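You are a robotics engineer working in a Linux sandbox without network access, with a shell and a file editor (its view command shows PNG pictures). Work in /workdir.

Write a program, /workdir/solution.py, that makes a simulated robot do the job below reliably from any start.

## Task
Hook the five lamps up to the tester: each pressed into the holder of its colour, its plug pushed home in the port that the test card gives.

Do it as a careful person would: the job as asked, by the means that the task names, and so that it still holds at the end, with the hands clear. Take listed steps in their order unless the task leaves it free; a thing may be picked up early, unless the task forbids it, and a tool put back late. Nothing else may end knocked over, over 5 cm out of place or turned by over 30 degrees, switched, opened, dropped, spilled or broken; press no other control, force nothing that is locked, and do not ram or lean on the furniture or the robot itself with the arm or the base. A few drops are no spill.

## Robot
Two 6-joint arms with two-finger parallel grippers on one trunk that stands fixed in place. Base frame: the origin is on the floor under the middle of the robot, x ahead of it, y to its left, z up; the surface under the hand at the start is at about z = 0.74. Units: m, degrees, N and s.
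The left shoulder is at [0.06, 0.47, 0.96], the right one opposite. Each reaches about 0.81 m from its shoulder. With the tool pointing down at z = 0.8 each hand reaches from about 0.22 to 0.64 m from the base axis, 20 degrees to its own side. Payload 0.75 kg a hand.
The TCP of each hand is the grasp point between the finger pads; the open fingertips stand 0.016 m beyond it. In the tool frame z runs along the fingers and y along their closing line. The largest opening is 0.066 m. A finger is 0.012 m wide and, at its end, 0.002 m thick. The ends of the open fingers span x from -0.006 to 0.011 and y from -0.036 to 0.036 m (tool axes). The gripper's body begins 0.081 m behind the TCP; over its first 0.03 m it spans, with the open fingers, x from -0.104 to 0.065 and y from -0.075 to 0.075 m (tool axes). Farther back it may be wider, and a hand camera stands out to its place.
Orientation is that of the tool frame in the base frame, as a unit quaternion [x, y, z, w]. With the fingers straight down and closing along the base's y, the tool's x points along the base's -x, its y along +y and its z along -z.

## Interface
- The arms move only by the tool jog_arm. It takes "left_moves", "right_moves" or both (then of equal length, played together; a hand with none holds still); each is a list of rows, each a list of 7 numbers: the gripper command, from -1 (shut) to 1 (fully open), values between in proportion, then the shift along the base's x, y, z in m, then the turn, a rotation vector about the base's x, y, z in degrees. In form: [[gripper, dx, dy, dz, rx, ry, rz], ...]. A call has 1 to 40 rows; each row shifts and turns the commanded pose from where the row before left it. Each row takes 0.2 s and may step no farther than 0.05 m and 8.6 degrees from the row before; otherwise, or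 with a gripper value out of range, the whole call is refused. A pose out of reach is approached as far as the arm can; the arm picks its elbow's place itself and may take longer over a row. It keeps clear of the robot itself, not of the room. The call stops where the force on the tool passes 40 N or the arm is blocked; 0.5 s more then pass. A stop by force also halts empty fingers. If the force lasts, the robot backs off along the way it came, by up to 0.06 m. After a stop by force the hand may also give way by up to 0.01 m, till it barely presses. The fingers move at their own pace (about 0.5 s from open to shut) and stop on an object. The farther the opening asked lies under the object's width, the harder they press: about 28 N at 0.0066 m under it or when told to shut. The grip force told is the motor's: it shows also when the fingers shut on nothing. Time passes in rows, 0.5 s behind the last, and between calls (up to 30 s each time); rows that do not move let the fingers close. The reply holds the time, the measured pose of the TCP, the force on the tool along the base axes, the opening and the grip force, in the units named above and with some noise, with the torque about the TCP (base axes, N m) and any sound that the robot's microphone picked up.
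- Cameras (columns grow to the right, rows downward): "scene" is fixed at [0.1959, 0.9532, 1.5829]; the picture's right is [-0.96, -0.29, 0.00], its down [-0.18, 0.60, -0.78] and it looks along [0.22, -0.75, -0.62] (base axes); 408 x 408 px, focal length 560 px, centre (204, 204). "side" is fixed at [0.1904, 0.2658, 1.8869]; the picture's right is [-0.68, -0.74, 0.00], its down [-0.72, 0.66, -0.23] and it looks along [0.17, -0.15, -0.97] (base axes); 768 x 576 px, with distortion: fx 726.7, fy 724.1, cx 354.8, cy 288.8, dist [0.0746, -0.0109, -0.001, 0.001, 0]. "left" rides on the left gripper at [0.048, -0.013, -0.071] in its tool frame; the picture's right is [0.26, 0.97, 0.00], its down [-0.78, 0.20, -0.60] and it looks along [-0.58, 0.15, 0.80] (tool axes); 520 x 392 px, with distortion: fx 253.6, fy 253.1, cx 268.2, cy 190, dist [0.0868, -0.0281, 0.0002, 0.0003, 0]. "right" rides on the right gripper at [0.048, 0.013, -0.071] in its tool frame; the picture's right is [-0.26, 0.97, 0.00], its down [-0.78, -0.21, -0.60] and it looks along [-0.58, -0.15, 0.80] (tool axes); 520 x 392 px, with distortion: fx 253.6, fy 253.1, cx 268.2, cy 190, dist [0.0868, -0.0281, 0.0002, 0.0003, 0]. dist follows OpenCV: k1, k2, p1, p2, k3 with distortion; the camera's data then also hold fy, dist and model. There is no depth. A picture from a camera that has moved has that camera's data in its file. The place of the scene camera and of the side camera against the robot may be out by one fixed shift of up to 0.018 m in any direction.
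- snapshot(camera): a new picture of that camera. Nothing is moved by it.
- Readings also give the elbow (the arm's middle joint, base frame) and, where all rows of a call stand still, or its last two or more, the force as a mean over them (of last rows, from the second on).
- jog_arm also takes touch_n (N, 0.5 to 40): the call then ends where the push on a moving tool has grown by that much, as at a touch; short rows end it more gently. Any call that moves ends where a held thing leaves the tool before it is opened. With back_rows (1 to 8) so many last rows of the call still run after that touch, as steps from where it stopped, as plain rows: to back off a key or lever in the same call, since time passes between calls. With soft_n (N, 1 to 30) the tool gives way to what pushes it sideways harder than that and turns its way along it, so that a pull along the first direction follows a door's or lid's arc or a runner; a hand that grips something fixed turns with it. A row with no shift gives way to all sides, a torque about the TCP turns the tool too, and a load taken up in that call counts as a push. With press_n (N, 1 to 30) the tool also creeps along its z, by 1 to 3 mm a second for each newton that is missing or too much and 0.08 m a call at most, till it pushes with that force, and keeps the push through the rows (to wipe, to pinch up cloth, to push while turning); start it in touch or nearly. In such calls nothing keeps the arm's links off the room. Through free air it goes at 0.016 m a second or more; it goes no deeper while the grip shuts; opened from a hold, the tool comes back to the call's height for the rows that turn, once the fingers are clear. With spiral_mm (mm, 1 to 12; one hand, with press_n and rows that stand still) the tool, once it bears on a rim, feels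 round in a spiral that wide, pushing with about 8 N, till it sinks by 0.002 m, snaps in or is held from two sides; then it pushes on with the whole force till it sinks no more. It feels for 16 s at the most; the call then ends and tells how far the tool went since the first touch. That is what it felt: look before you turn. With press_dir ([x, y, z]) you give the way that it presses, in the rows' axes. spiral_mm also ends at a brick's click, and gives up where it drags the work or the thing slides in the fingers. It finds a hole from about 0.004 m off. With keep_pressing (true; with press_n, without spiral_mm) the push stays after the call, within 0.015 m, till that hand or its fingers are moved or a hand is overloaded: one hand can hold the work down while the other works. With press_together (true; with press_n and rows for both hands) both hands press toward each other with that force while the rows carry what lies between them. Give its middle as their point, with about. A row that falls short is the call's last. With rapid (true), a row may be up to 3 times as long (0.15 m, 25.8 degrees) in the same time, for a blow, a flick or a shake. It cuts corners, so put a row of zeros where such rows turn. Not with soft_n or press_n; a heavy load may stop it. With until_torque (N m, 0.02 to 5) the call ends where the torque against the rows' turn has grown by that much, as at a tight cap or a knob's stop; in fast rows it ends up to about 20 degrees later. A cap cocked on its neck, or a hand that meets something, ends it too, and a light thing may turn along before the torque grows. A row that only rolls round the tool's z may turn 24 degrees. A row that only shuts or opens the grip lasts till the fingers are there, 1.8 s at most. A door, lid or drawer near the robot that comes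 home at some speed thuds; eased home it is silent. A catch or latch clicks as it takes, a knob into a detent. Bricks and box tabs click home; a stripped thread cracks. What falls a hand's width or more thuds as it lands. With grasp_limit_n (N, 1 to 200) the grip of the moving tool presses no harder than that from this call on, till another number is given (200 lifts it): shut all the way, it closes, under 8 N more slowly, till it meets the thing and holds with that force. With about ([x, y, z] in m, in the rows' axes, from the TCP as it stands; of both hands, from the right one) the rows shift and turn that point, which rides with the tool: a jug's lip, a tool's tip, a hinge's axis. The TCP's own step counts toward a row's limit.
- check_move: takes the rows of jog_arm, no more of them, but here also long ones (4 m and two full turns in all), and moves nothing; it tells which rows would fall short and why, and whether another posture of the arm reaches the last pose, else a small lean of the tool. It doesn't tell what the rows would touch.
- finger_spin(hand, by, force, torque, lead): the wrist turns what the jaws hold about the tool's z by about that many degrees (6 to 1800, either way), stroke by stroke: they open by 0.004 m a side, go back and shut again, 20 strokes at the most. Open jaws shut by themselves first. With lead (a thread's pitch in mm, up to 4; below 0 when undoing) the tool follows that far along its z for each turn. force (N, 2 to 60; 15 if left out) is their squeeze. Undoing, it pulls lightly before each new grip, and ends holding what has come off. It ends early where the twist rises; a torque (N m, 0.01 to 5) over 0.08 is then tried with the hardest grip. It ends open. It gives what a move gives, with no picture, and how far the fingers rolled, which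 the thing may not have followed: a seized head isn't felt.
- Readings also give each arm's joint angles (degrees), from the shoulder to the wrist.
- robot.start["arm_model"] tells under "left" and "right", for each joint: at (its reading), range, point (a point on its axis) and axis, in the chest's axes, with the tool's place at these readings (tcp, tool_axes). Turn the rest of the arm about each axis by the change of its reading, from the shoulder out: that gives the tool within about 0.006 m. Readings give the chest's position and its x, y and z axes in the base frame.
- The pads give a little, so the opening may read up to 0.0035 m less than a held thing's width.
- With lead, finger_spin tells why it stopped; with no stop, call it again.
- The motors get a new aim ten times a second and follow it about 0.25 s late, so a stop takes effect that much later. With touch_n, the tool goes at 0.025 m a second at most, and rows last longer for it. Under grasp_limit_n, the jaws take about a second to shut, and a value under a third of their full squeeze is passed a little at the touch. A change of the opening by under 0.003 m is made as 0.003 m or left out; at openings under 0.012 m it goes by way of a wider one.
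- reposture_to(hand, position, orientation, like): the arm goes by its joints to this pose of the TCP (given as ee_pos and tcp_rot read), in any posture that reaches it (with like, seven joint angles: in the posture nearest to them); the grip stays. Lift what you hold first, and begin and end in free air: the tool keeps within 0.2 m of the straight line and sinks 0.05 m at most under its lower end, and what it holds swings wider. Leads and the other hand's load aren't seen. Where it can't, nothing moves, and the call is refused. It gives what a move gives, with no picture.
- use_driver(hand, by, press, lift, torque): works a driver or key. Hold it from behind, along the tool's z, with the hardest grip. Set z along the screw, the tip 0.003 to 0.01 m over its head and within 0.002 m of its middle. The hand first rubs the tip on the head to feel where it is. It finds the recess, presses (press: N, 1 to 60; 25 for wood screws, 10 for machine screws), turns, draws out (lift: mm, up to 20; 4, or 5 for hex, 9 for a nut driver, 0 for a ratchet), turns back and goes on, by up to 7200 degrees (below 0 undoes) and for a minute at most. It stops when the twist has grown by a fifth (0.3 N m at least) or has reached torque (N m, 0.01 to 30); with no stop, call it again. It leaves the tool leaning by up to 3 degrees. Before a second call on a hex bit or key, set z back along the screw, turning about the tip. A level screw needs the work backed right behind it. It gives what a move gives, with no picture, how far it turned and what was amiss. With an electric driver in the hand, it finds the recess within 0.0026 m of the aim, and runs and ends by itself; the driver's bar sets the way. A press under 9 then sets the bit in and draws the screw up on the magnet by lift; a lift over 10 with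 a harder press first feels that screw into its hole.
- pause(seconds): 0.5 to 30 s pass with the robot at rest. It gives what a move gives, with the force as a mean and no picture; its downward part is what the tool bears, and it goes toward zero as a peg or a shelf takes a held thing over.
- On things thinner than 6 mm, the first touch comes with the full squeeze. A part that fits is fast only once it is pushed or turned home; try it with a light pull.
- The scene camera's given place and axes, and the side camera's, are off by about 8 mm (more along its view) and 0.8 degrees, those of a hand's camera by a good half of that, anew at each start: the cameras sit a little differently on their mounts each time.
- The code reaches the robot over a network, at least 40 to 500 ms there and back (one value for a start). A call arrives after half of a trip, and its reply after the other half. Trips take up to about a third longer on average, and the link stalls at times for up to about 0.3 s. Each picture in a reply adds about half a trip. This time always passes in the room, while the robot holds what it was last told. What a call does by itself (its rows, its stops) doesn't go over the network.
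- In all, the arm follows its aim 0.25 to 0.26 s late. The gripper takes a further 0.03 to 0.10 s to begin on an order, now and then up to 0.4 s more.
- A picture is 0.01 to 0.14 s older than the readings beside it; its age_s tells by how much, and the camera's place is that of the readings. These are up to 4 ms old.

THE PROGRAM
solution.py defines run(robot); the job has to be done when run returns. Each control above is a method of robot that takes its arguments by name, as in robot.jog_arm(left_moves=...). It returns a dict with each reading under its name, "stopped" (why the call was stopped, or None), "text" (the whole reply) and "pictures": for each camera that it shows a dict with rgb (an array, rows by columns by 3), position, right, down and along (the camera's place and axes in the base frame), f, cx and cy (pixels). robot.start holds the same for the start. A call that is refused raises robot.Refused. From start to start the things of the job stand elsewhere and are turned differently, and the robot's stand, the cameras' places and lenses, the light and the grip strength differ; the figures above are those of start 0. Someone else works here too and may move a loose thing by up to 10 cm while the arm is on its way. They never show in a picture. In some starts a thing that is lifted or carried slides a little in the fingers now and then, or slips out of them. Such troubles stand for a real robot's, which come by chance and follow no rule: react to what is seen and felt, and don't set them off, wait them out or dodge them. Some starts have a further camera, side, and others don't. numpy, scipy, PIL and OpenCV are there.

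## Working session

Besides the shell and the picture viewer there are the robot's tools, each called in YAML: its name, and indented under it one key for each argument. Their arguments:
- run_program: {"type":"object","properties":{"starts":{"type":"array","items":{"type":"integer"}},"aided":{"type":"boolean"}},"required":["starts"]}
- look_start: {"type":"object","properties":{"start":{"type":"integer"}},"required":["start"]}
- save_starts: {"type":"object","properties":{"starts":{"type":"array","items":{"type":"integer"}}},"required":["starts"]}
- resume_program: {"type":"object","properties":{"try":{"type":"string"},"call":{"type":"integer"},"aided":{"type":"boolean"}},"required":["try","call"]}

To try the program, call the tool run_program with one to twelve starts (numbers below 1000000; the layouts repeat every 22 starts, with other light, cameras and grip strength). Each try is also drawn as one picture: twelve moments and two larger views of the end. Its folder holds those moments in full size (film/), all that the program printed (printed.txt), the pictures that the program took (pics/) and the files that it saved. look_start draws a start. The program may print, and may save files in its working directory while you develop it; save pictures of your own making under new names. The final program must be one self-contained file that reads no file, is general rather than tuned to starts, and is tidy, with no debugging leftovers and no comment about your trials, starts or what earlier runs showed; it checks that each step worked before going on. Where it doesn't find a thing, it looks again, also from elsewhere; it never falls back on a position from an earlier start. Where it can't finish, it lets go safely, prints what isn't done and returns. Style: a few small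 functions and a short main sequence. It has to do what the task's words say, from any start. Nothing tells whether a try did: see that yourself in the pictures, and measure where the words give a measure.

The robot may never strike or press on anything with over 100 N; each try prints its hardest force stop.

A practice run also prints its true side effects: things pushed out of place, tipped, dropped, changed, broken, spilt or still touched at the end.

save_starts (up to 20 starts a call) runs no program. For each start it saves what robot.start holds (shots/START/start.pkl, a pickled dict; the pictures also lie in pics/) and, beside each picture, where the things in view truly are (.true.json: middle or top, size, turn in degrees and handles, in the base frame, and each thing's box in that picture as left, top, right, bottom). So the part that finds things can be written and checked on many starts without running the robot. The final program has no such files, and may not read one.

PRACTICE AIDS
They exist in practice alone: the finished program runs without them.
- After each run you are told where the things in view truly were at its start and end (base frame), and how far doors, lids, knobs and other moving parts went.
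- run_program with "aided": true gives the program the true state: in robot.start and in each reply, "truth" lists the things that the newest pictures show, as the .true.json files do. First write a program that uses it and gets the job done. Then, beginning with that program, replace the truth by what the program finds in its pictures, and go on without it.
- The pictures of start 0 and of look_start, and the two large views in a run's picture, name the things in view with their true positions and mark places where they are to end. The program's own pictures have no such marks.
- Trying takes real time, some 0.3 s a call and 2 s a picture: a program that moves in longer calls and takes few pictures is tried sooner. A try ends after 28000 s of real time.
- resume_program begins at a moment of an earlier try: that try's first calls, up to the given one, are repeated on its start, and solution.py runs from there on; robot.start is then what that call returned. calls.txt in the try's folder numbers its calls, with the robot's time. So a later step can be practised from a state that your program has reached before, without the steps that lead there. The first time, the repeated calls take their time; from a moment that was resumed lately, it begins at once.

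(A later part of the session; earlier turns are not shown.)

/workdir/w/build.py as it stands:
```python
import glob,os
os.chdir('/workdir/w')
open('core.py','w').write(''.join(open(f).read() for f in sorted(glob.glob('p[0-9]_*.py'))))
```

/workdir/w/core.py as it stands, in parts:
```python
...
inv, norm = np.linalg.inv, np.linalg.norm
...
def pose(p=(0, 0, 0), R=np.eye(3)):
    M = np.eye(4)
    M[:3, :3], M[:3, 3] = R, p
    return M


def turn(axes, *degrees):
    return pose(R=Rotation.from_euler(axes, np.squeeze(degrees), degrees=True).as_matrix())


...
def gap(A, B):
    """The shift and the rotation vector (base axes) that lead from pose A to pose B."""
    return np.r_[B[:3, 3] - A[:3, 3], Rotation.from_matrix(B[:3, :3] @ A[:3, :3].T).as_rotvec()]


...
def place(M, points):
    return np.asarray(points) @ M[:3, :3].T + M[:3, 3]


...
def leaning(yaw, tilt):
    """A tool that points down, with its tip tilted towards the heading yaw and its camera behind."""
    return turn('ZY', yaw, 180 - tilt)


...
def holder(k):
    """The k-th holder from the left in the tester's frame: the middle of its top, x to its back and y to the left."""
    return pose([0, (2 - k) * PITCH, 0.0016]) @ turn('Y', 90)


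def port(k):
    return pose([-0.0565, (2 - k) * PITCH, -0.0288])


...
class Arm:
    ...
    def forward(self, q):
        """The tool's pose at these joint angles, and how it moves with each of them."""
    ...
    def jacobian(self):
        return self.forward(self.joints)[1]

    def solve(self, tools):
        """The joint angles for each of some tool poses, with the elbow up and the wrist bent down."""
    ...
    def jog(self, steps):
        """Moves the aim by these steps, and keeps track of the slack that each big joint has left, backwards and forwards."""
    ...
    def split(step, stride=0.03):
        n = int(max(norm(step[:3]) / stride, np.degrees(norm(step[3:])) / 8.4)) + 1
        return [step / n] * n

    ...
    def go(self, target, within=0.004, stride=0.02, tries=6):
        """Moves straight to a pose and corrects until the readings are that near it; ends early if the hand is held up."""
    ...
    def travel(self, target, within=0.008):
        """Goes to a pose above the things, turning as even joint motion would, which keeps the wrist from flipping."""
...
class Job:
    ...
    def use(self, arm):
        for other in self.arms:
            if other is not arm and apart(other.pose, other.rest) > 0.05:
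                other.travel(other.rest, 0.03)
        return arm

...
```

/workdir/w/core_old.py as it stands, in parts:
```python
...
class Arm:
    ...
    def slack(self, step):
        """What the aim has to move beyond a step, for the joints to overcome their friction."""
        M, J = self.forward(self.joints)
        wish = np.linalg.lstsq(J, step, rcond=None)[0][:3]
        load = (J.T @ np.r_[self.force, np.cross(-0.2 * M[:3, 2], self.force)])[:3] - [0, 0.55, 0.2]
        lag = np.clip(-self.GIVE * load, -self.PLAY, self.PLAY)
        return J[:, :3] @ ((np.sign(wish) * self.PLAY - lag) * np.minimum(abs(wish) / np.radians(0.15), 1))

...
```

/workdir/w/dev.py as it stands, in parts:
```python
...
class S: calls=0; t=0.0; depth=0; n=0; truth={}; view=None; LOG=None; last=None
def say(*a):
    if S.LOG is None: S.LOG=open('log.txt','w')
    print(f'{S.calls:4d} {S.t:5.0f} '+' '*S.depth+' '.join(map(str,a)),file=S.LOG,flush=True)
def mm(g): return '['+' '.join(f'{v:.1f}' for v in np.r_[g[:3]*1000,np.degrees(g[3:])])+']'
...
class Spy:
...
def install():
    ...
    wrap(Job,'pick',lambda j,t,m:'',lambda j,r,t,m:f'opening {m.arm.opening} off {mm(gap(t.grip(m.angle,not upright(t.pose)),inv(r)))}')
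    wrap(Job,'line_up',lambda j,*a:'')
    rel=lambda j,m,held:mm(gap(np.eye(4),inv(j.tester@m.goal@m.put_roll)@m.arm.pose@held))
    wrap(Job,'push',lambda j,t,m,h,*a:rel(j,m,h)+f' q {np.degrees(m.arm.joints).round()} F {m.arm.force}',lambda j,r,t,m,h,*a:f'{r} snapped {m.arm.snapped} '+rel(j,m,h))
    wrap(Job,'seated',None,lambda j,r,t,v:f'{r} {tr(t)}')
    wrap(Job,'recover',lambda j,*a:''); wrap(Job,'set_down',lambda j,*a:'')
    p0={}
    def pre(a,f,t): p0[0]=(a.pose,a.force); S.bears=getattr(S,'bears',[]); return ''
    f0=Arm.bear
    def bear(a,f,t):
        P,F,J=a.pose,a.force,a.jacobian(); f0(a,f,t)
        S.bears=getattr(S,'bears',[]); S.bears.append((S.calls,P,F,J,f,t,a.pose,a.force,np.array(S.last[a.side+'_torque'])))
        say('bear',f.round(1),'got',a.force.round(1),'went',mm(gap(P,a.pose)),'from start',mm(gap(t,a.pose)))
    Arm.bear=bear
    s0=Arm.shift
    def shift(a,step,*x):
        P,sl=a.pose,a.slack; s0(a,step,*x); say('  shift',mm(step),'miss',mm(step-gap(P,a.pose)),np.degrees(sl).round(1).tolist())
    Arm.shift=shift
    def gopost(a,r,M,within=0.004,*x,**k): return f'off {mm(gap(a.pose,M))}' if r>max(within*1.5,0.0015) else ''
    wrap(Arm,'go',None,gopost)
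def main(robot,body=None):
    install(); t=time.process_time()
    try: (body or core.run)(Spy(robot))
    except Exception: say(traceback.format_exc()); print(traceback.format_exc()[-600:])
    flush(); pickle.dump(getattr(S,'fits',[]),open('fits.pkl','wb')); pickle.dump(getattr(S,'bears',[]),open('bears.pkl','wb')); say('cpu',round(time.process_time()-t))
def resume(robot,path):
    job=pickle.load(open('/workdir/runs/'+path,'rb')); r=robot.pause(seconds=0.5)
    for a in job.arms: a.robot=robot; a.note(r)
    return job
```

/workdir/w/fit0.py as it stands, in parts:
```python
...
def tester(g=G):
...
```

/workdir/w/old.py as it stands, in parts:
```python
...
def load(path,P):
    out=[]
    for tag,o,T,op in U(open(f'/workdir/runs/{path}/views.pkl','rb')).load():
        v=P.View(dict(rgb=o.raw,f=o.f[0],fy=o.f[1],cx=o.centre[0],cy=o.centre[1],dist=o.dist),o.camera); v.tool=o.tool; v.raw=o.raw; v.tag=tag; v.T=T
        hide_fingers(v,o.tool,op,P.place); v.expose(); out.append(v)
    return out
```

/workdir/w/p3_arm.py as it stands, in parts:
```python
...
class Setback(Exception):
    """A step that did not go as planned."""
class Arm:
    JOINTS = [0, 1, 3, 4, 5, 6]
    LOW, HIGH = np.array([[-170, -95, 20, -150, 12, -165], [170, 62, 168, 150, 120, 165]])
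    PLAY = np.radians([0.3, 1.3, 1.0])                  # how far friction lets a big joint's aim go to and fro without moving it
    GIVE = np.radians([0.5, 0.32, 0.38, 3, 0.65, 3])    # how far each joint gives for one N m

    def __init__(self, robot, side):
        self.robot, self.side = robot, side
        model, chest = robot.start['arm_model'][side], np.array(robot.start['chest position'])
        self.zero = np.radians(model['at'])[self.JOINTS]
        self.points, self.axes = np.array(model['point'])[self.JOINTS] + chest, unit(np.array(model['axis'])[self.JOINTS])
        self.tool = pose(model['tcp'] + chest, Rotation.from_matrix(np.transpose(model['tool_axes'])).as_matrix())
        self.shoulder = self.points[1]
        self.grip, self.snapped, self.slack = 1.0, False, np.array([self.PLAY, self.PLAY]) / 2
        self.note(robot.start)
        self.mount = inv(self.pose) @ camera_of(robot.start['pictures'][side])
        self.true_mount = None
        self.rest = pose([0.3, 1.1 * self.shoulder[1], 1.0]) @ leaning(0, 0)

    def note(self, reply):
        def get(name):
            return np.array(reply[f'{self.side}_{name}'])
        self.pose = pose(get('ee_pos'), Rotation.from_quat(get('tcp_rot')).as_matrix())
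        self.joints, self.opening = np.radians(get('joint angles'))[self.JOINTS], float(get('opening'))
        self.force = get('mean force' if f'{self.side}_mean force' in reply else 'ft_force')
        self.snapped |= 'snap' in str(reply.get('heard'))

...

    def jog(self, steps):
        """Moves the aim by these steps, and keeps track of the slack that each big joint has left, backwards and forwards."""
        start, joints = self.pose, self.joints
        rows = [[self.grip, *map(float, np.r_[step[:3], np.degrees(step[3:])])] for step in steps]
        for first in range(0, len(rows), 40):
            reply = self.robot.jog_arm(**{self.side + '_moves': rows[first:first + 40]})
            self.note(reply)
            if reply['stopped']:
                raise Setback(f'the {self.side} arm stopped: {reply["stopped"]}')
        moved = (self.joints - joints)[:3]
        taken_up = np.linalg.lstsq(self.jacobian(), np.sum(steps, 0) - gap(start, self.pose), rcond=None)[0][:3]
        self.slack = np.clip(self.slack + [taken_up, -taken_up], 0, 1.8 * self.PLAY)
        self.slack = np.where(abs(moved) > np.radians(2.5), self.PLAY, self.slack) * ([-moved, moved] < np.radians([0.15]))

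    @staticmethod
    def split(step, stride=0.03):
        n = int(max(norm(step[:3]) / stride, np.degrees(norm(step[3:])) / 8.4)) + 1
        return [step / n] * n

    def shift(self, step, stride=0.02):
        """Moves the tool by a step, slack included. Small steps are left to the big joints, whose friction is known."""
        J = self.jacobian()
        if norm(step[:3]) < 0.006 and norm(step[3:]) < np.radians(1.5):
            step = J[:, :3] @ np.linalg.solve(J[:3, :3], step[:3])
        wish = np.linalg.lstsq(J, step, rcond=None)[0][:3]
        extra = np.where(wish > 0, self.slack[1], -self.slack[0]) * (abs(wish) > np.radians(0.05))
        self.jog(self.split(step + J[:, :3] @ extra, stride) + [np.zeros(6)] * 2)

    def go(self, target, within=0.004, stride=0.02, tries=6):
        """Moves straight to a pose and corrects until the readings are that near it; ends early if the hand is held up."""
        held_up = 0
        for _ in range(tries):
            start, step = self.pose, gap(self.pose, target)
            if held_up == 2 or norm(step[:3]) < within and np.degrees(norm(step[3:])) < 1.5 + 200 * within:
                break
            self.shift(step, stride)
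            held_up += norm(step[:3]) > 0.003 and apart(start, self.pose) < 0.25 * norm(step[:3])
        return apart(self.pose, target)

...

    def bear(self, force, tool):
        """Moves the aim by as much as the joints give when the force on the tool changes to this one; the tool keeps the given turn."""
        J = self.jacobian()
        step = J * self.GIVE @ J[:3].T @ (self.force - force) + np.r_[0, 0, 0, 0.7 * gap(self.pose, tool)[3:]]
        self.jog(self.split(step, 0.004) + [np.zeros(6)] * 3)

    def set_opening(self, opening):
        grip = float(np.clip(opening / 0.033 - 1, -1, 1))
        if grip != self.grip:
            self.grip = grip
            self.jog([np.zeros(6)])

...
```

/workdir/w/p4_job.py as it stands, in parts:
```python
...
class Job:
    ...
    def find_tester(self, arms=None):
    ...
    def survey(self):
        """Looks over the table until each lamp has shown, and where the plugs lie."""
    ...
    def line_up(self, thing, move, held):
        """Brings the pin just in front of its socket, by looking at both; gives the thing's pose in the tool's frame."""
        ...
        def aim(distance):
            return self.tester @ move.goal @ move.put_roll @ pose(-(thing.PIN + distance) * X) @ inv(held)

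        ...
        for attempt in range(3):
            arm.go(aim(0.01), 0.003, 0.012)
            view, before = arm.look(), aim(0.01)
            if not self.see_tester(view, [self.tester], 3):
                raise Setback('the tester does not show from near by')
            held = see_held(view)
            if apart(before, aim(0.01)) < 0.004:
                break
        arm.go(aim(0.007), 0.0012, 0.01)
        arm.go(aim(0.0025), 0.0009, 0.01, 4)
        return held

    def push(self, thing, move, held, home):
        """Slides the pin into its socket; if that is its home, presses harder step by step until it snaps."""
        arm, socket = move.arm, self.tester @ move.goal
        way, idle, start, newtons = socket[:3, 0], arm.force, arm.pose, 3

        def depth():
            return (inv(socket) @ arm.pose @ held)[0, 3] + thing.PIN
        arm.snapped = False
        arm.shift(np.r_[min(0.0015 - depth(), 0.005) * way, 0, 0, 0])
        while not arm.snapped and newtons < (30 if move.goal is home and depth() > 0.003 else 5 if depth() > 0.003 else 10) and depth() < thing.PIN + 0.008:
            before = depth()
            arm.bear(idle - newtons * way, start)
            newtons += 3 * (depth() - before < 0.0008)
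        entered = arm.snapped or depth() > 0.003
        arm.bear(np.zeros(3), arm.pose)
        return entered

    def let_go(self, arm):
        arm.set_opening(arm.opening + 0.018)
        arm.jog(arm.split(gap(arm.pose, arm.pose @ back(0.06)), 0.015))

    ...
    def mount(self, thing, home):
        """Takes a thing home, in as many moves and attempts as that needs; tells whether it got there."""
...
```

```bash
cd /workdir; cat > solution.py <<'E'
import sys; sys.path.insert(0,'/workdir/w')
import dev,pickle
from dev import *
HALF=np.radians([0.2,0.85,0.55,0.3,0.3,0.3])
def dither(a,step,hi,lo,n,hold):
    J=a.jacobian(); sw=J@(HALF*[1,1,-1,1,1,1])
    pts=[np.zeros(6)]+[step+(-1)**i*k*sw for i,k in enumerate(np.linspace(hi,lo,n)) for _ in range(hold)]+[step]
    a.jog(list(np.diff(pts,axis=0)))
def raw(a,dq): a.jog(a.split(a.jacobian()[:,:3]@dq))
def rem(a,M): return np.linalg.solve(a.jacobian()[:3,:3],gap(a.pose,M)[:3])
def run(robot):
    job=Job(robot); rng=np.random.default_rng(1)
    for a in job.arms: a.robot=Spy(robot)
    for a,sg in zip(job.arms,(1,-1)):
      job.use(a)
      for name,M,d in (('lamp',pose([0.52,sg*0.05,0.87])@leaning(-sg*15,35),-Z),('plug',pose([0.41,sg*0.0,0.83])@leaning(0,30),X)):
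        a.travel(M); say('==',a.side,name,np.degrees(a.joints).round())
        for meth in ('d1','d2','d3','mono'):
          for rep in range(3):
            T=pose(rng.uniform(-.004,.004,3))@M; a.go(pose(-0.005*d+rng.uniform(-.003,.003,3))@M,0.003); out=[]
            s=np.sign(np.linalg.solve(a.jacobian()[:3,:3],d))
            if meth!='mono':
                for k in range(3):
                    dither(a,gap(a.pose,T),*{'d1':(1.5,0.5,10,2),'d2':(2.2,0.6,14,1),'d3':(1.4,0.6,6,3)}[meth]); out.append(gap(a.pose,T)[:3])
                raw(a,s*HALF[:3]*0.9+rem(a,pose(0.003*d)@T))
            else:
                m=np.radians([0.25,0.5,0.4])*s
                a.shift(np.r_[a.jacobian()[:,:3]@(rem(a,T)-2*m)]); raw(a,rem(a,T)-m+s*np.where(s>0,a.slack[1],a.slack[0])); out.append(gap(a.pose,T)[:3])
                for k in range(2): raw(a,s*np.maximum(s*rem(a,T),0)); out.append(gap(a.pose,T)[:3])
                raw(a,s*np.maximum(s*rem(a,pose(0.003*d)@T),0))
            out.append(gap(a.pose,pose(0.003*d)@T)[:3])
            raw(a,s*np.maximum(s*rem(a,pose(0.006*d)@T),0)); out.append(gap(a.pose,pose(0.006*d)@T)[:3])
            say(meth,' '.join(str((o*1000).round(1)) for o in out))
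E
python3 w/build.py
```

```text
(no output)
```

run_program:
  starts: [3]
  aided: true

```text
start 3: the program ran to its end; ended at 716 s after 345 calls; force stops 0; side effects: none; picture: runs/020_start3/film.png
truly, at the start (base frame, m): orange lamp lead middle [0.401, 0.196, 0.747]; orange plate lamp middle [0.527, 0.258, 0.774], turned -85.0 degrees; orange lamp plug middle [0.374, 0.044, 0.746], turned -87.0 degrees; red lamp lead middle [0.394, -0.197, 0.747]; red plate lamp middle [0.542, -0.242, 0.774], turned -98.0 degrees; red lamp plug middle [0.339, -0.068, 0.746], turned -105.0 degrees; white lamp lead middle [0.353, 0.346, 0.747]; white plate lamp middle [0.518, 0.367, 0.774], turned -85.0 degrees; white lamp plug middle [0.246, 0.254, 0.746], turned 67.0 degrees; blue lamp lead middle [0.371, -0.267, 0.747]; blue plate lamp middle [0.535, -0.297, 0.774], turned -98.0 degrees; blue lamp plug middle [0.27, -0.169, 0.746], turned 115.0 degrees; green lamp lead middle [0.372, 0.275, 0.747]; green plate lamp middle [0.522, 0.313, 0.774], turned -85.0 degrees; green lamp plug middle [0.31, 0.149, 0.746], turned -78.0 degrees; lamp tester middle [0.521, -0.002, 0.768], turned -107.0 degrees
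truly, at the end (base frame, m): orange lamp lead middle [0.401, 0.196, 0.747]; orange plate lamp middle [0.527, 0.258, 0.774], turned -85.0 degrees; orange lamp plug middle [0.374, 0.044, 0.746], turned -87.0 degrees; red lamp lead middle [0.394, -0.197, 0.747]; red plate lamp middle [0.542, -0.242, 0.774], turned -98.0 degrees; red lamp plug middle [0.339, -0.068, 0.746], turned -105.0 degrees; white lamp lead middle [0.353, 0.346, 0.747]; white plate lamp middle [0.518, 0.367, 0.774], turned -85.0 degrees; white lamp plug middle [0.246, 0.254, 0.746], turned 67.0 degrees; blue lamp lead middle [0.371, -0.267, 0.747]; blue plate lamp middle [0.535, -0.297, 0.774], turned -98.0 degrees; blue lamp plug middle [0.27, -0.169, 0.746], turned 115.0 degrees; green lamp lead middle [0.372, 0.275, 0.747]; green plate lamp middle [0.522, 0.313, 0.774], turned -85.0 degrees; green lamp plug middle [0.31, 0.149, 0.746], turned -78.0 degrees; lamp tester middle [0.521, -0.002, 0.768], turned -107.0 degrees
```

```bash
cd /workdir; cut -c12- runs/020_start3/log.txt | sed 's/  */ /g; s/\[ /[/g' | cut -c1-140
```

```text
== left lamp [48. 41. 71. -28. 41. 50.]
d1 [2.8 1.1 8.1] [-1.2 -0.2 -2.8] [-1.6 0.4 1.1] [-0.9 0.5 -1.7] [-0.5 0.7 -2.9]
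d1 [-1.1 -2.6 -4.6] [1. -0.6 0.5] [0.1 0.7 -0.3] [-0.7 2.6 -3.3] [-1.3 3. -5. ]
d1 [1.7 1.9 -7.5] [1.9 0.7 1.8] [-0.8 0.4 -0.8] [-0.4 0.5 -3.5] [0. 1.8 -2.7]
d2 [0.9 2.8 -7.4] [1.3 1.9 -1.9] [0.4 0.8 -1.4] [0.1 0.3 -1. ] [-0.3 -0.3 -1.7]
d2 [4.2 1.2 10.3] [1.8 -0.1 3.9] [-0.8 -0. 0.1] [-1.2 -0.3 -3.4] [-0.9 -0.1 -0.5]
d2 [-1.7 3.4 -9.9] [1.9 -0.5 1.5] [1.4 -0.2 1.5] [-0.3 1.8 -3.1] [0. 1.6 -1.3]
d3 [-1.3 -4.3 9.4] [0.2 0.3 0.6] [0.3 0.7 -0.7] [0.8 0.7 -2.6] [0.4 -1.1 2.1]
d3 [-1.9 -1.8 -7.5] [-0.7 -0.6 -0.7] [0.1 -1. 2.1] [0.1 0.4 -2.3] [-0.1 -0.1 -0.9]
d3 [-1.7 -2.5 -6.7] [-0.3 -0.8 -0.1] [0.6 -1. 0.7] [-0.2 -0.3 -0.9] [-0.5 0.3 -0.1]
mono [4.5 1.3 -0.2] [-1.5 -0.6 0.7] [-1.6 -0.6 0.7] [-1.8 -0.7 -2. ] [-1.6 -1.4 0.4]
mono [2.3 1.7 -4.7] [1.2 1.2 1.1] [-0.7 -0.7 1.6] [-1.1 -0.7 -0.6] [-1.6 0.5 -3.1]
mono [2.8 1.8 -2.2] [-0.8 -1.1 0.1] [-0.8 -1. 0.1] [-0.9 -1.4 0. ] [-1.4 -0.8 -1.4]
== left plug [62. 46. 66. -33. 56. 78.]
d1 [1.4 4.5 -9.1] [0.6 1.3 -1.2] [1.3 -1. 0.3] [-0.5 1. -1.3] [0.1 0.5 0.6]
d1 [-0.9 -4. 7.6] [-0.8 0.4 2.4] [-0.5 -1.3 -0.7] [1.2 0.9 -0.8] [0.4 0.7 -0.4]
d1 [0.9 -0.3 -5.7] [1. -0.7 1.7] [-0.7 1. -2. ] [0.7 1.9 -1.6] [0.3 0.4 0.6]
d2 [2. 2. -5.3] [0.1 -0.8 -0.7] [-0.6 1.2 1. ] [1.1 -0.8 1. ] [-1.5 0.7 -2. ]
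d2 [0.2 1.1 -4.6] [1.3 1.6 -2.3] [0.8 -0. 0.6] [0. -0.7 -1.1] [0.1 -0.2 0. ]
d2 [3.5 3.4 -5. ] [0.4 -1.1 0.5] [-0.9 1.4 -1.6] [0.7 0.2 -1.1] [-0.2 -0.4 0.2]
d3 [0.7 3.8 -6. ] [1.2 -0.2 0.4] [-0.5 0.3 -0.6] [0.4 0. -1.2] [0.5 -0.1 -0. ]
d3 [1.6 0.7 -5.9] [0.1 0.6 1.3] [-0.1 0.4 -2.1] [0.8 -0.5 -0.7] [-0. 0.4 0.3]
d3 [1.9 4.9 -10.2] [0.7 -0.4 -0.1] [-0.9 1.7 -0.7] [0.7 0.1 -0.3] [-0. -0.5 0.5]
mono [2.7 1.7 -2.5] [-0.7 0.5 -2.9] [-0. -0.4 1.4] [-0.4 -1.2 1. ] [0.7 0.6 -0.7]
mono [1.9 1.9 -4.5] [1.1 -1.6 2.9] [0.2 -1.1 3.3] [0.9 -0.9 2.4] [-0.4 -0. -1.2]
mono [1. 3. -6.4] [1.2 0. 1. ] [1.1 -2.6 3.5] [0.1 -0.6 1. ] [1. 1.2 -0.1]
== right lamp [48. 42. 71. -29. 41. 50.]
d1 [-3.5 -0.9 -7. ] [-0.6 2.9 0.6] [-0.7 -0.9 -2.1] [0.2 0.4 1. ] [-0.1 0.7 -0.7]
d1 [-1.6 2.8 -6.7] [-1. -0.6 -0.3] [0.6 -0.5 0.2] [0.6 0.3 -1.7] [0.3 0. 1.8]
d1 [-0.3 2.4 -4.9] [0.4 0.7 -0.5] [0.6 -0.5 0.3] [0.4 -1.5 -1.4] [0. -0.8 -0.2]
d2 [-0.6 -0.2 -6.1] [0.3 2. -1.3] [-0.3 -0.1 2.4] [-0.7 0.3 -0.8] [-0.6 0. -1.9]
d2 [3.8 -1.5 -3.1] [2.4 -2.8 -2.3] [-0.1 -0.9 2.2] [-0.1 0.1 -0.4] [-0.5 -0.1 -3.5]
d2 [-0.7 -0.1 -5.4] [-0.3 1.8 -0.9] [-1.2 -0.2 -0.8] [-1.7 -0.3 -4.2] [-1.4 -0.7 -3.2]
d3 [-2.4 2.2 -9.1] [-0.5 -1.6 -0.6] [-0. 1. 0.6] [-1.2 0.5 -1.5] [-1.1 -0.7 -2.4]
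d3 [-0.3 1.4 -6.2] [-0.4 0.1 -0. ] [-0.7 1. -1.7] [0.8 0.7 1. ] [-0. -0.5 -0.1]
d3 [2.5 -1.4 -5.7] [1.1 -2.3 0.2] [-1. 0.3 -0.3] [-1.6 1.6 -3.1] [-0.9 1.6 -0.2]
mono [-1.6 3.2 -0.9] [-0.4 3.2 2. ] [0. 0.5 1.4] [0.5 0.1 0.4] [1. -0.6 -0.3]
mono [-0.5 4.6 0.8] [-0.4 -0.3 0.2] [-0.4 -0.5 0.1] [-0. -0.2 -1. ] [-0.2 -1.8 -2.9]
mono [-2.9 4.3 -2.7] [0.4 -0.2 0.6] [0.3 -0.3 0.9] [0.3 0.2 -0.6] [0.2 -0.3 0.6]
== right plug [62. 46. 68. -32. 56. 78.]
d1 [2.3 -1.7 -6.7] [1.2 -0.4 0.5] [0.4 -1. -0.8] [-0. -0.2 -0.5] [0.8 -0.3 -0.1]
d1 [4.9 2.9 11. ] [-0.9 -1.1 -1.4] [1.4 -0.2 1.4] [1. -0. -0.4] [-0.2 -0.8 -0.8]
d1 [3.2 0.2 -5.4] [1.3 -2.2 -1.7] [0.4 -0.2 0.7] [0.8 -1. -1.1] [-0.2 -0.2 1.4]
d2 [4.9 -1.3 7.8] [-1.2 -1.1 0.9] [-1.4 0.6 -1.9] [1.2 -0.9 -2. ] [-1.2 -0.2 -0.8]
d2 [1. 0.3 -2.8] [1.1 1. -0.7] [0. -0.3 -2.2] [1.7 -2.4 -1.2] [-0.9 -0.1 -1. ]
d2 [2.2 -3. -5. ] [-0.5 -0. -1.1] [0.7 0.9 2.2] [1.3 0.9 0.7] [-1.3 -0.9 -3.2]
d3 [0.6 -1.7 -4.1] [3.1 -1.1 1.1] [-1.2 0.5 -0.9] [1.5 0.4 -0.1] [-1.2 -0. -0.3]
d3 [3.1 -1.9 -5.5] [1.1 -1. 0.9] [-0.8 1.2 -2.1] [0.9 -0.4 0. ] [-0.5 0.4 -0.4]
d3 [4.1 -0.5 0.9] [0.5 0.3 0. ] [-0.2 -0.6 0.1] [0.3 -0.1 -0.8] [-0.2 0.6 0.3]
mono [3.1 -1.8 -3.2] [-0.8 0.1 -1. ] [-1. 0.1 0. ] [1.1 -0.6 1. ] [-0.5 0.5 -0.2]
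mono [3. -2. -2.6] [0.1 -0. -0.6] [-0.2 -0.3 -0.6] [-0.9 0.3 0.5] [0.2 -0. 0.1]
mono [3.9 -1.1 -2.5] [0.9 0.7 0.4] [-0.2 0.1 0.2] [-0.8 -0.2 -0.2] [0.3 -0.5 -0.1]
```

```bash
cd /workdir; cat > w/t31.py <<'E'
import sys,pickle,glob; sys.path.insert(0,'/workdir/w')
from core import *
np.set_printoptions(precision=2,suppress=True,linewidth=200)
class R: start=pickle.load(open('shots/3/start.pkl','rb'))
a=Arm(R,'left')
for name,M,d in (('lamp',pose([0.52,0.05,0.82])@leaning(-15,35),-Z),('lamp',pose([0.51,-0.03,0.82])@leaning(-30,45),-Z),('lamp',pose([0.45,0.1,0.82])@leaning(0,25),-Z),('plug',pose([0.43,0.0,0.77])@leaning(0,30),X),('plug',pose([0.43,0.0,0.77])@leaning(-18,30),turn('Z',-18)[:3,0]),('plug',pose([0.4,0.1,0.77])@leaning(18,30),turn('Z',18)[:3,0])):
    q=a.solve(M[None])[0]; J=a.forward(q)[1]; C=J*a.GIVE@J.T
    print(name,np.degrees(q).round(),'Cd mm/N',(C[:3,:3]@d)*1000,'deg/N',np.degrees(C[3:,:3]@d),'tau/N',J[:3].T@d,'K d N/mm',inv(C[:3,:3])@d/1000)
E
python3 w/t31.py
```

```text
lamp [ 48.  46.  71. -32.  36.  55.] Cd mm/N [-1.12  0.91 -3.22] deg/N [0.19 0.35 0.1 ] tau/N [ 0.    0.62  0.36  0.06  0.07 -0.  ] K d N/mm [ 0.78 -0.67 -0.77]
lamp [ 53.  52.  65. -39.  26.  53.] Cd mm/N [-0.93  1.12 -3.76] deg/N [0.26 0.34 0.1 ] tau/N [ 0.    0.67  0.4   0.05  0.09 -0.  ] K d N/mm [ 0.91 -0.96 -0.78]
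lamp [ 50.  37.  86. -28.  44.  68.] Cd mm/N [-1.07  0.78 -2.38] deg/N [0.15 0.3  0.1 ] tau/N [ 0.    0.53  0.31  0.05  0.03 -0.  ] K d N/mm [ 0.66 -0.57 -0.9 ]
plug [ 60.  54.  64. -34.  51.  79.] Cd mm/N [3.07 1.27 1.17] deg/N [ 0.08 -0.35  0.04] tau/N [-0.47 -0.09 -0.16 -0.13 -0.03  0.  ] K d N/mm [ 0.88 -0.76 -0.63]
plug [ 58.  50.  74. -32.  37.  62.] Cd mm/N [2.29 0.4  1.35] deg/N [-0.04 -0.28 -0.01] tau/N [-0.33 -0.15 -0.26 -0.09 -0.08  0.  ] K d N/mm [ 1.2  -1.21 -0.93]
plug [ 59.  42.  89. -40.  49. 104.] Cd mm/N [2.47 1.26 0.75] deg/N [ 0.13 -0.26 -0.01] tau/N [-0.46 -0.04 -0.09 -0.13  0.04  0.  ] K d N/mm [ 0.63 -0.19 -0.42]
```

```bash
cd /workdir; python3 - <<'E'
s=open('/workdir/w/p3_arm.py').read()
s=s.replace("PLAY = np.radians([0.3, 1.3, 1.0]) ","PLAY = np.radians([0.35, 1.45, 0.95])")
s=s.replace("self.grip, self.snapped, self.slack = 1.0, False, np.array([self.PLAY, self.PLAY]) / 2","self.grip, self.snapped, self.slack, self.load = 1.0, False, self.PLAY / 2, np.zeros(3)")
s=s.replace("""        self.force = get('mean force' if f'{self.side}_mean force' in reply else 'ft_force')
""","""        self.force = get('ft_force')
""")
a=s.index("    def jog(self"); b=s.index("    def go(self")
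s=s[:a]+'''    def jog(self, steps):
        """Moves the aim by these steps, and keeps track of the slack that each big joint has left before it would move forwards."""
        start, joints = self.pose, self.joints
        rows = [[self.grip, *map(float, np.r_[step[:3], np.degrees(step[3:])])] for step in steps]
        for first in range(0, len(rows), 40):
            reply = self.robot.jog_arm(**{self.side + '_moves': rows[first:first + 40]})
            self.note(reply)
            if reply['stopped']:
                self.slack, self.load = self.PLAY / 2, np.zeros(3)
                raise Setback(f'the {self.side} arm was stopped')
        moved = (self.joints - joints)[:3]
        taken_up = np.linalg.lstsq(self.jacobian(), np.sum(steps, 0) - gap(start, self.pose), rcond=None)[0][:3]
        self.slack = np.where(abs(moved) > np.radians(0.15), self.PLAY * (moved < 0), np.clip(self.slack - taken_up, 0, self.PLAY))

    @staticmethod
    def split(step, stride=0.03):
        n = int(max(norm(step[:3]) / stride, np.degrees(norm(step[3:])) / 8.4)) + 1
        return [step / n] * n

    def stiffly(self, shift):
        """The step that makes this shift with the wrist held still, so that its friction plays no part."""
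        J = self.jacobian()[:, :3]
        return J @ np.linalg.solve(J[:3], shift)

    def shift(self, step, stride=0.02):
        """Moves the tool by a step, slack included."""
        J = self.jacobian()
        wish = np.linalg.lstsq(J, step, rcond=None)[0][:3]
        extra = (self.slack - self.PLAY * (wish < 0)) * (abs(wish) > np.radians(0.06))
        self.jog(self.split(step + J[:, :3] @ extra, stride))

'''+s[b:]
s=s.replace("            self.shift(step, stride)\n","            self.shift(self.stiffly(step[:3]) if norm(step[:3]) < 0.006 and norm(step[3:]) < np.radians(1.5) else step, stride)\n")
a=s.index("    def bear(self"); b=s.index("    def set_opening")
s=s[:a]+'''    def bear(self, push, advance=np.zeros(3)):
        """Sets the aim as far beyond the tool as the joints give under a push, which makes the push a straight one."""
        J = self.jacobian()
        before, after = (self.forward(self.joints + self.GIVE * (force @ J[:3]))[0] for force in (self.load, push))
        self.load = push
        self.jog(self.split(gap(before, after) + self.stiffly(advance), 0.006))

'''+s[b:]
open('/workdir/w/p3_arm.py','w').write(s)

s=open('/workdir/w/p4_job.py').read()
s=s.replace("""        arm.go(aim(0.007), 0.0012, 0.01)
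        arm.go(aim(0.0025), 0.0009, 0.01, 4)
        return held
""","""        arm.go(aim(0.006), 0.002, 0.01, 3)
        return held
""")
a=s.index("    def push(self"); b=s.index("    def let_go")
s=s[:a]+'''    def poke(self, arm, socket, pin, beside, depth):
        """Steers the pin's tip to just before the socket and moves it in, as deep as asked or until it is held up.
        Tells whether it went in; if not, the hand has backed off."""
        def tip():
            return place(inv(socket) @ arm.pose, pin)
        for _ in range(8):
            error = np.r_[-0.0025, beside] - tip()
            if norm(error * [0.45, 1, 1]) < 0.0008:
                break
            arm.shift(arm.stiffly(socket[:3, :3] @ error))
        step, ahead = arm.stiffly(0.003 * socket[:3, 0]), 0
        for i in range(12):
            before = tip()[0]
            arm.jog([step]) if i else arm.shift(step)
            ahead = max(ahead + 0.003 - (tip()[0] - before), 0)
            if tip()[0] > depth or ahead > 0.008:
                break
        if tip()[0] < 0.0025:
            arm.jog([-step * ahead / 0.003])
            arm.shift(-1.3 * step)
        return tip()[0] > 0.0025

    def press_home(self, arm, way, limit):
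        """Pushes harder step by step until the pin snaps in, or until the hand has gone so far that the tester must be sliding."""
        start = last = arm.pose
        for newtons in np.arange(3, 31, 2.5):
            if arm.snapped or gap(start, arm.pose)[:3] @ way > limit:
                break
            gone, last = max(gap(last, arm.pose)[:3] @ way, 0), arm.pose
            arm.bear(newtons * way, gone * way)
        arm.bear(np.zeros(3))

    def push(self, thing, move, held, home):
        """Feels the pin into its socket and, if that is its home, presses it in; tells whether the pin went in."""
        arm, socket, pin = move.arm, self.tester @ move.goal, place(held, thing.PIN * X)
        arm.snapped = False
        if not any(self.poke(arm, socket, pin, beside, thing.PIN - 0.005) for beside in 0.001 * np.array([[0, 0], [0, 0], [0, 1.5], [0, -1.5]])):
            return False
        if move.goal is home:
            self.press_home(arm, socket[:3, 0], thing.PIN + 0.008 - place(inv(socket) @ arm.pose, pin)[0])
        return True

'''+s[b:]
open('/workdir/w/p4_job.py','w').write(s)

s=open('/workdir/w/dev.py').read()
a=s.index("    p0={}"); b=s.index("    def gopost")
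s=s[:a]+'''    f0=Arm.bear
    def bear(a,f,*x):
        P=a.pose; f0(a,f,*x)
        say('bear',round(norm(f),1),'F',a.force.round(0),'went',mm(gap(P,a.pose)),'SNAP' if a.snapped else '')
    Arm.bear=bear
    s0=Arm.shift
    def shift(a,step,*x):
        P,sl=a.pose,a.slack; s0(a,step,*x); say('  shift',mm(step),'miss',mm(step-gap(P,a.pose)),np.degrees(sl).round(1).tolist())
    Arm.shift=shift
    k0,j0=Job.poke,Arm.jog
    def poke(job,a,socket,pin,beside,depth):
        tr=[]
        def jog(a,*x): j0(a,*x); tr.append(place(inv(socket)@a.pose,pin)*1000)
        Arm.jog=jog
        try: r=k0(job,a,socket,pin,beside,depth)
        finally: Arm.jog=j0
        S.pokes=getattr(S,'pokes',[]); S.pokes.append((S.calls,a.side,socket,beside,np.array(tr),r,a.joints))
        i=next((i for i,t in enumerate(tr) if t[0]>-1.2),0)
        say('poke',(np.array(beside)*1000).round(1),'IN' if r else 'miss',len(tr),' '.join('({:.1f} {:.1f} {:.1f})'.format(*t) for t in tr[max(i-1,0):]))
        return r
    Job.poke=poke
'''+s[b:]
s=s.replace("pickle.dump(getattr(S,'bears',[]),open('bears.pkl','wb'))","pickle.dump(getattr(S,'pokes',[]),open('pokes.pkl','wb'))")
open('/workdir/w/dev.py','w').write(s)
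E
python3 w/build.py
cat > solution.py <<'E'
import sys; sys.path.insert(0,'/workdir/w')
import dev
from dev import *
def body(robot):
    job=Job(robot); job.find_tester(); job.survey()
    push=Job.push; rng=np.random.default_rng(0)
    def push2(self,thing,move,held,home):
        arm,socket,pin=move.arm,self.tester@move.goal,place(held,thing.PIN*X)
        for r,an in [(0,0)]*3+[(1.5,a) for a in range(0,360,60)]+[(2.7,a) for a in range(30,360,60)]:
            if self.poke(arm,socket,pin,r*1e-3*np.array([np.cos(np.radians(an)),np.sin(np.radians(an))]),0.003):
                arm.shift(arm.stiffly(-(place(inv(socket)@arm.pose,pin)[0]+0.005)*socket[:3,0]))
        held=self.line_up(thing,move,held); Job.push=push
        return self.push(thing,move,held,home)
    for thing,home in ((job.lamps['orange'],holder(0)),(job.plugs['orange'],port(2))):
        Job.push=push2; job.mount(thing,home)
def run(robot): dev.main(robot,body)
E
```

```text
(no output)
```

run_program:
  starts: [3]
  aided: true

```text
start 3: the program ran to its end; ended at 445 s after 448 calls; force stops 0; side effects: none; picture: runs/021_start3/film.png
truly, at the start (base frame, m): orange lamp lead middle [0.401, 0.196, 0.747]; orange plate lamp middle [0.527, 0.258, 0.774], turned -85.0 degrees; orange lamp plug middle [0.374, 0.044, 0.746], turned -87.0 degrees; red lamp lead middle [0.394, -0.197, 0.747]; red plate lamp middle [0.542, -0.242, 0.774], turned -98.0 degrees; red lamp plug middle [0.339, -0.068, 0.746], turned -105.0 degrees; white lamp lead middle [0.353, 0.346, 0.747]; white plate lamp middle [0.518, 0.367, 0.774], turned -85.0 degrees; white lamp plug middle [0.246, 0.254, 0.746], turned 67.0 degrees; blue lamp lead middle [0.371, -0.267, 0.747]; blue plate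 lamp middle [0.535, -0.297, 0.774], turned -98.0 degrees; blue lamp plug middle [0.27, -0.169, 0.746], turned 115.0 degrees; green lamp lead middle [0.372, 0.275, 0.747]; green plate lamp middle [0.522, 0.313, 0.774], turned -85.0 degrees; green lamp plug middle [0.31, 0.149, 0.746], turned -78.0 degrees; lamp tester middle [0.521, -0.002, 0.768], turned -107.0 degrees
truly, at the end (base frame, m): orange lamp lead middle [0.435, 0.105, 0.765]; orange plate lamp middle [0.55, 0.089, 0.807], turned -125.0 degrees; orange lamp plug middle [0.455, 0.018, 0.766], turned 35.0 degrees; red lamp lead middle [0.394, -0.197, 0.747]; red plate lamp middle [0.542, -0.242, 0.774], turned -98.0 degrees; red lamp plug middle [0.339, -0.068, 0.746], turned -105.0 degrees; white lamp lead middle [0.353, 0.346, 0.747]; white plate lamp middle [0.517, 0.368, 0.774], turned -87.0 degrees; white lamp plug middle [0.246, 0.254, 0.746], turned 44.0 degrees; blue lamp lead middle [0.371, -0.267, 0.747]; blue plate lamp middle [0.535, -0.297, 0.774], turned -98.0 degrees; blue lamp plug middle [0.27, -0.169, 0.746], turned 115.0 degrees; green lamp lead middle [0.371, 0.276, 0.747]; green plate lamp middle [0.52, 0.313, 0.774], turned -87.0 degrees; green lamp plug middle [0.31, 0.149, 0.746], turned -56.0 degrees; lamp tester middle [0.521, -0.002, 0.768], turned -107.0 degrees
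```

```bash
cd /workdir; grep -E "poke|bear|push|SETB|seated|Error" runs/021_start3/log.txt | cut -c1-5,12- | sed 's/  */ /g; s/\[ /[/g' | cut -c1-210
```

```text
 47 poke [0. 0.] IN 11 (-3.9 -0.3 1.0) (-1.0 0.1 -1.4) (-3.4 -1.0 1.0) (-0.1 0.8 -1.7) (-7.5 -0.5 3.7) (0.8 0.5 -1.2) (-3.8 0.3 0.9) (-0.2 1.4 -3.3) (0.0 1.1 -2.0) (2.1 0.2 -0.7) (5.7 -0.1 -0.6)
 63 poke [0. 0.] miss 15 (-2.5 -1.1 -0.3) (-0.9 2.3 -3.1) (-7.4 -0.8 4.1) (-3.1 1.1 0.5) (-0.7 0.7 -0.9) (-6.9 -0.9 2.7) (-3.6 -0.5 3.0) (-0.2 -0.0 2.1) (0.2 -0.4 3.1) (0.4 -0.5 3.5) (0.3 -1.7 4.9) (0.2 -1.8 4.
 78 poke [0. 0.] miss 15 (1.6 0.1 -1.9) (-0.5 -0.4 -1.3) (-1.3 -0.8 0.1) (-0.7 -0.0 -1.2) (-2.1 -0.8 -0.1) (-3.9 0.6 0.5) (-1.4 2.3 -1.1) (-5.2 1.1 1.9) (-3.9 0.7 2.5) (-0.9 -0.4 1.5) (0.3 -1.2 2.2) (0.2 -1.6 4
 87 poke [1.5 0. ] miss 9 (1.7 0.3 -2.3) (0.3 1.5 -2.4) (-2.4 1.6 -0.3) (0.2 1.1 0.8) (0.5 0.7 2.0) (0.3 0.3 3.1) (0.6 0.3 4.1) (0.3 0.0 4.7) (0.1 0.4 2.4)
 101 poke [0.8 1.3] miss 14 (0.4 1.9 0.3) (0.1 2.6 -1.0) (0.2 2.4 1.0) (-1.7 1.3 2.1) (0.0 1.7 0.9) (0.0 1.8 0.2) (-2.6 -0.6 1.0) (-3.7 -0.3 2.3) (-3.6 -0.8 3.7) (0.1 -0.4 3.0) (0.3 -1.1 3.8) (0.2 -1.4 5.1) (0.
 114 poke [-0.7 1.3] miss 13 (0.2 0.2 1.5) (0.1 -1.3 0.7) (-1.1 -1.4 -0.5) (-5.9 -2.5 3.5) (-0.6 -0.2 -1.1) (-3.6 -1.1 1.3) (-4.2 -1.6 3.6) (-3.7 -1.5 4.9) (0.0 -1.6 4.5) (0.5 -1.9 5.5) (0.7 -2.0 6.2) (0.1 -2.2
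 122 poke [-1.5 0. ] miss 8 (2.0 0.3 -1.8) (-1.6 -1.8 -0.3) (-2.8 -1.5 1.1) (-0.0 -1.2 1.5) (0.4 -1.7 2.5) (0.5 -1.9 3.0) (0.3 -2.1 3.0) (0.2 -1.8 1.7)
 136 poke [-0.8 -1.3] miss 14 (2.8 -0.4 -1.7) (-0.9 0.6 -3.6) (-4.2 -1.1 -1.1) (8.2 -0.6 -2.4) (2.9 -0.4 -2.4) (-1.7 -1.1 -2.8) (-4.9 -1.8 -0.6) (-2.1 -0.5 -2.5) (-0.8 -1.3 -1.2) (-0.2 -2.2 0.3) (0.6 -2.2 0.8) 
 147 poke [0.8 -1.3] miss 11 (2.4 -0.2 -2.8) (0.2 1.5 -3.1) (-5.5 -0.0 1.2) (-0.0 2.1 -3.6) (-2.5 1.2 -1.9) (-2.0 1.4 -0.2) (0.2 1.4 0.5) (0.6 0.5 0.9) (0.3 -0.1 2.6) (0.1 0.1 2.9) (0.3 0.1 1.0)
 161 poke [2.3 1.3] miss 14 (0.6 1.6 -1.0) (-0.8 5.5 1.1) (-2.8 4.6 3.3) (-2.4 1.4 1.0) (0.2 2.2 -0.8) (-4.4 0.4 2.5) (-1.8 2.1 0.2) (-5.0 2.9 3.0) (-0.3 2.8 3.1) (0.5 2.9 3.7) (0.5 3.0 3.9) (0.5 2.5 5.3) (0.4 
 176 poke [0. 2.7] miss 15 (0.4 2.5 3.1) (0.1 2.3 1.1) (-5.3 -2.4 3.0) (0.5 -1.8 -0.4) (0.2 -0.6 1.3) (-4.8 0.3 6.0) (0.2 0.7 1.1) (-4.1 0.3 4.4) (-2.7 0.7 4.4) (0.2 0.8 4.5) (0.5 0.5 5.0) (0.4 0.2 5.8) (0.8 -0
 189 poke [-2.3 1.3] miss 13 (0.5 0.5 1.7) (1.7 -1.1 -2.7) (1.4 -1.4 -0.9) (-1.2 -3.9 2.5) (0.1 -3.5 1.5) (-2.1 -3.2 0.7) (-3.3 -3.0 1.3) (-3.8 -4.4 3.0) (-0.2 -2.6 1.9) (0.3 -2.6 2.3) (0.6 -3.7 3.1) (0.5 -3.7 
 204 poke [-2.3 -1.4] miss 15 (1.5 -1.2 -2.9) (-4.8 -2.0 0.3) (0.4 -1.1 -3.4) (-4.7 -2.9 0.8) (-0.7 -0.7 -2.1) (-5.8 -2.9 0.9) (0.9 -1.7 -3.7) (-6.5 -3.0 1.6) (-7.1 -4.2 3.7) (-2.7 -3.7 2.7) (-1.2 -3.1 1.7) (-1
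 218 poke [-0. -2.7] miss 14 (1.4 -0.9 -4.6) (0.3 -0.9 -5.2) (-7.0 -2.7 0.7) (0.4 -0.0 -4.8) (-0.7 0.8 -4.1) (-2.8 1.1 -1.8) (-1.1 1.7 -3.3) (-3.5 2.1 -1.3) (-2.7 0.7 -0.4) (-1.5 -0.4 1.5) (-1.1 -0.0 1.6) (-0.9
 230 poke [2.3 -1.4] miss 12 (-0.4 0.3 -3.5) (-4.3 3.1 -1.4) (-1.8 2.7 0.1) (-1.1 2.8 -2.3) (-1.6 2.6 -2.3) (-3.5 2.0 -1.2) (-1.0 2.3 -1.1) (-1.1 1.9 -0.0) (-1.0 1.8 -0.1) (-0.8 0.9 1.8) (-0.9 0.8 1.9) (-0.8 1.
 238 push [-20.2 0.5 0.9 0.6 1.8 -0.0] q [42. 50. 53. -12. 59. 37.] F [14.6 -13.6 -2.5]
 251 poke [0. 0.] IN 13 (-6.8 -0.3 1.5) (0.3 1.2 -2.7) (-4.6 -1.5 2.9) (0.4 0.8 -2.2) (-4.2 -0.3 1.9) (-0.2 0.4 -1.3) (-6.2 -0.2 1.9) (0.3 1.6 -2.1) (-0.8 0.9 -0.7) (2.0 0.9 -0.4) (3.8 -0.2 -0.1) (7.1 -0.1 -0.3
 252 bear 3.0 F [-10. 10. 5.] went [0.1 -0.1 -0.9 -0.0 0.0 0.1] 
 253 bear 5.5 F [-8. 7. 8.] went [-0.5 0.0 -2.0 0.0 0.3 0.1] 
 254 bear 8.0 F [-1. -2. 14.] went [0.4 -0.3 -0.4 0.0 0.0 0.0] 
 255 bear 10.5 F [-6. 7. 17.] went [-0.4 0.4 -0.9 0.1 0.4 0.2] SNAP
 256 bear 0.0 F [-17. 14. 2.] went [-0.1 0.3 0.4 0.1 0.2 0.0] SNAP
 256 push -> True snapped True [0.5 0.5 -1.2 0.3 3.4 0.6]
 259 seated -> True true [0.55, 0.09, 0.807] tilt 0 rel [0.8 96.5 39. ] tester [0.521, -0.002] -107.0
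 294 poke [0. 0.] IN 13 (-0.9 -0.4 1.2) (-3.7 1.5 -2.2) (0.4 -1.4 3.2) (-5.2 1.6 -3.9) (-0.6 -1.4 2.7) (-4.9 2.3 -3.4) (-0.4 -1.5 2.1) (-3.5 0.1 -0.9) (1.0 -1.6 2.4) (2.1 -2.1 1.5) (2.0 -3.4 -0.1) (2.2 -4.4 -1.
 306 poke [0. 0.] miss 11 (-0.2 2.8 -0.0) (-1.9 3.7 -1.3) (-1.4 -2.4 1.4) (-2.7 0.3 0.7) (-0.4 -1.0 3.1) (2.1 -1.4 2.9) (2.3 -1.8 0.8) (2.5 -2.1 -0.3) (2.4 -4.1 -2.8) (1.3 -1.6 -8.1) (-0.3 0.2 -5.8)
 312 poke [0. 0.] IN 6 (-3.9 -0.3 -0.4) (1.7 -0.2 2.2) (3.3 0.3 1.1)
 323 poke [1.5 0. ] IN 10 (-3.7 3.5 -2.0) (-0.7 0.5 1.8) (-3.8 2.2 -2.1) (0.4 -0.3 3.5) (2.0 -0.6 3.3) (3.6 0.2 1.4)
 331 poke [0.8 1.3] IN 7 (-3.3 0.4 1.8) (1.0 -2.7 5.3) (2.5 -4.2 5.2) (2.7 -5.0 3.4) (3.1 -5.1 3.0)
 338 poke [-0.7 1.3] IN 6 (-2.1 -0.3 1.6) (-0.0 -2.2 3.6) (2.6 -3.0 4.6) (2.7 -4.1 2.0) (2.8 -4.7 1.1) (3.0 -4.7 0.9)
 342 poke [-1.5 0. ] IN 3 (-2.9 -1.9 0.1) (1.8 1.2 2.1) (3.7 0.4 1.5)
 353 poke [-0.8 -1.3] IN 10 (-7.1 1.7 -14.1) (1.7 -4.7 0.2) (-3.3 -1.3 -2.1) (-4.0 -0.9 -1.6) (-0.9 -1.0 0.3) (2.7 -2.6 1.4) (2.7 -2.6 0.7) (2.6 -3.9 -1.4) (2.9 -4.4 -2.4)
 362 poke [0.8 -1.3] IN 8 (-1.1 3.8 -0.2) (0.1 2.3 1.6) (-2.7 0.8 -1.2) (-1.1 -0.7 -1.4) (2.4 -1.4 -1.2) (2.7 -1.8 -2.6) (2.6 -2.7 -4.3) (2.8 -2.7 -4.4)
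 370 poke [2.3 1.3] IN 7 (-2.5 4.5 1.0) (-0.4 3.5 3.7) (-1.8 2.4 0.9) (-0.6 1.7 0.8) (2.7 0.5 1.6) (3.7 0.6 1.6)
 378 poke [0. 2.7] IN 7 (-4.0 1.7 0.9) (-0.3 -2.0 5.6) (-2.4 0.5 2.2) (-0.1 -1.1 3.9) (2.1 -1.8 3.9) (2.7 -4.1 2.4) (3.1 -4.4 2.0)
 384 poke [-2.3 1.3] IN 5 (-2.1 -1.8 1.9) (0.7 -3.4 4.1) (2.6 -4.0 4.1) (2.9 -4.6 2.4) (3.1 -4.5 2.0)
 398 poke [-2.3 -1.4] IN 13 (-2.6 -2.2 -0.1) (-0.8 -3.6 0.9) (-4.1 -0.9 -2.9) (-1.5 -2.8 0.1) (-3.8 -1.7 -3.1) (-0.6 -3.7 1.5) (-2.9 -1.0 -2.4) (-2.3 -1.9 -1.8) (0.2 -4.2 -0.1) (2.4 -3.7 -0.4) (2.8 -4.6 -2.5) (
 408 poke [-0. -2.7] IN 9 (-0.5 1.3 -2.3) (-2.1 3.0 -3.2) (-1.7 -1.7 0.0) (-3.3 -0.6 -2.8) (-0.6 -1.6 -2.0) (2.0 -1.8 -2.4) (2.7 -2.6 -4.1) (2.8 -2.6 -4.2) (3.1 -2.7 -4.7)
 417 poke [2.3 -1.4] IN 8 (-0.8 3.3 -0.1) (-1.7 4.5 -0.7) (-1.3 1.2 0.3) (-3.6 2.2 -2.3) (-1.9 2.5 -0.5) (-1.6 2.4 -1.0) (0.7 -0.1 -0.5) (3.5 -0.0 -0.5)
 430 push [-14.7 -0.7 0.7 0.1 -0.9 0.2] q [58. 45. 81. -36. 33. 65.] F [-4.1 10.1 3.5]
 438 poke [0. 0.] IN 8 (-5.3 0.5 -3.5) (0.7 -1.5 3.3) (-4.2 0.9 -2.6) (-2.5 -0.1 -0.1) (0.8 -2.0 2.5) (2.4 -1.3 0.6) (4.1 0.6 -0.1)
 439 bear 3.0 F [-10. 9. 5.] went [0.5 -0.1 -0.1 0.0 -0.2 -0.2] 
 440 bear 5.5 F [-14. 13. 5.] went [1.0 0.0 0.1 0.3 -0.3 -0.3] 
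 441 bear 8.0 F [-16. 17. 4.] went [0.5 -0.1 -0.1 0.1 -0.3 -0.1] 
 442 bear 10.5 F [-20. 20. 4.] went [0.5 0.0 -0.2 0.1 -0.0 0.1] 
 443 bear 13.0 F [-22. 18. 3.] went [1.1 -0.4 0.1 0.3 -0.4 -0.5] 
 444 bear 15.5 F [-27. 25. 2.] went [3.3 -0.7 0.0 0.1 -0.3 -0.1] SNAP
 445 bear 0.0 F [0. -4. 5.] went [-0.2 -1.1 -0.4 -1.0 0.6 1.1] SNAP
 445 push -> True snapped True [2.4 0.6 -0.9 0.0 -1.8 1.5]
 448 seated -> True true [0.455, 0.018, 0.766] tilt 91 rel [-69. -0.2 -2. ] tester [0.521, -0.002] -107.0
```

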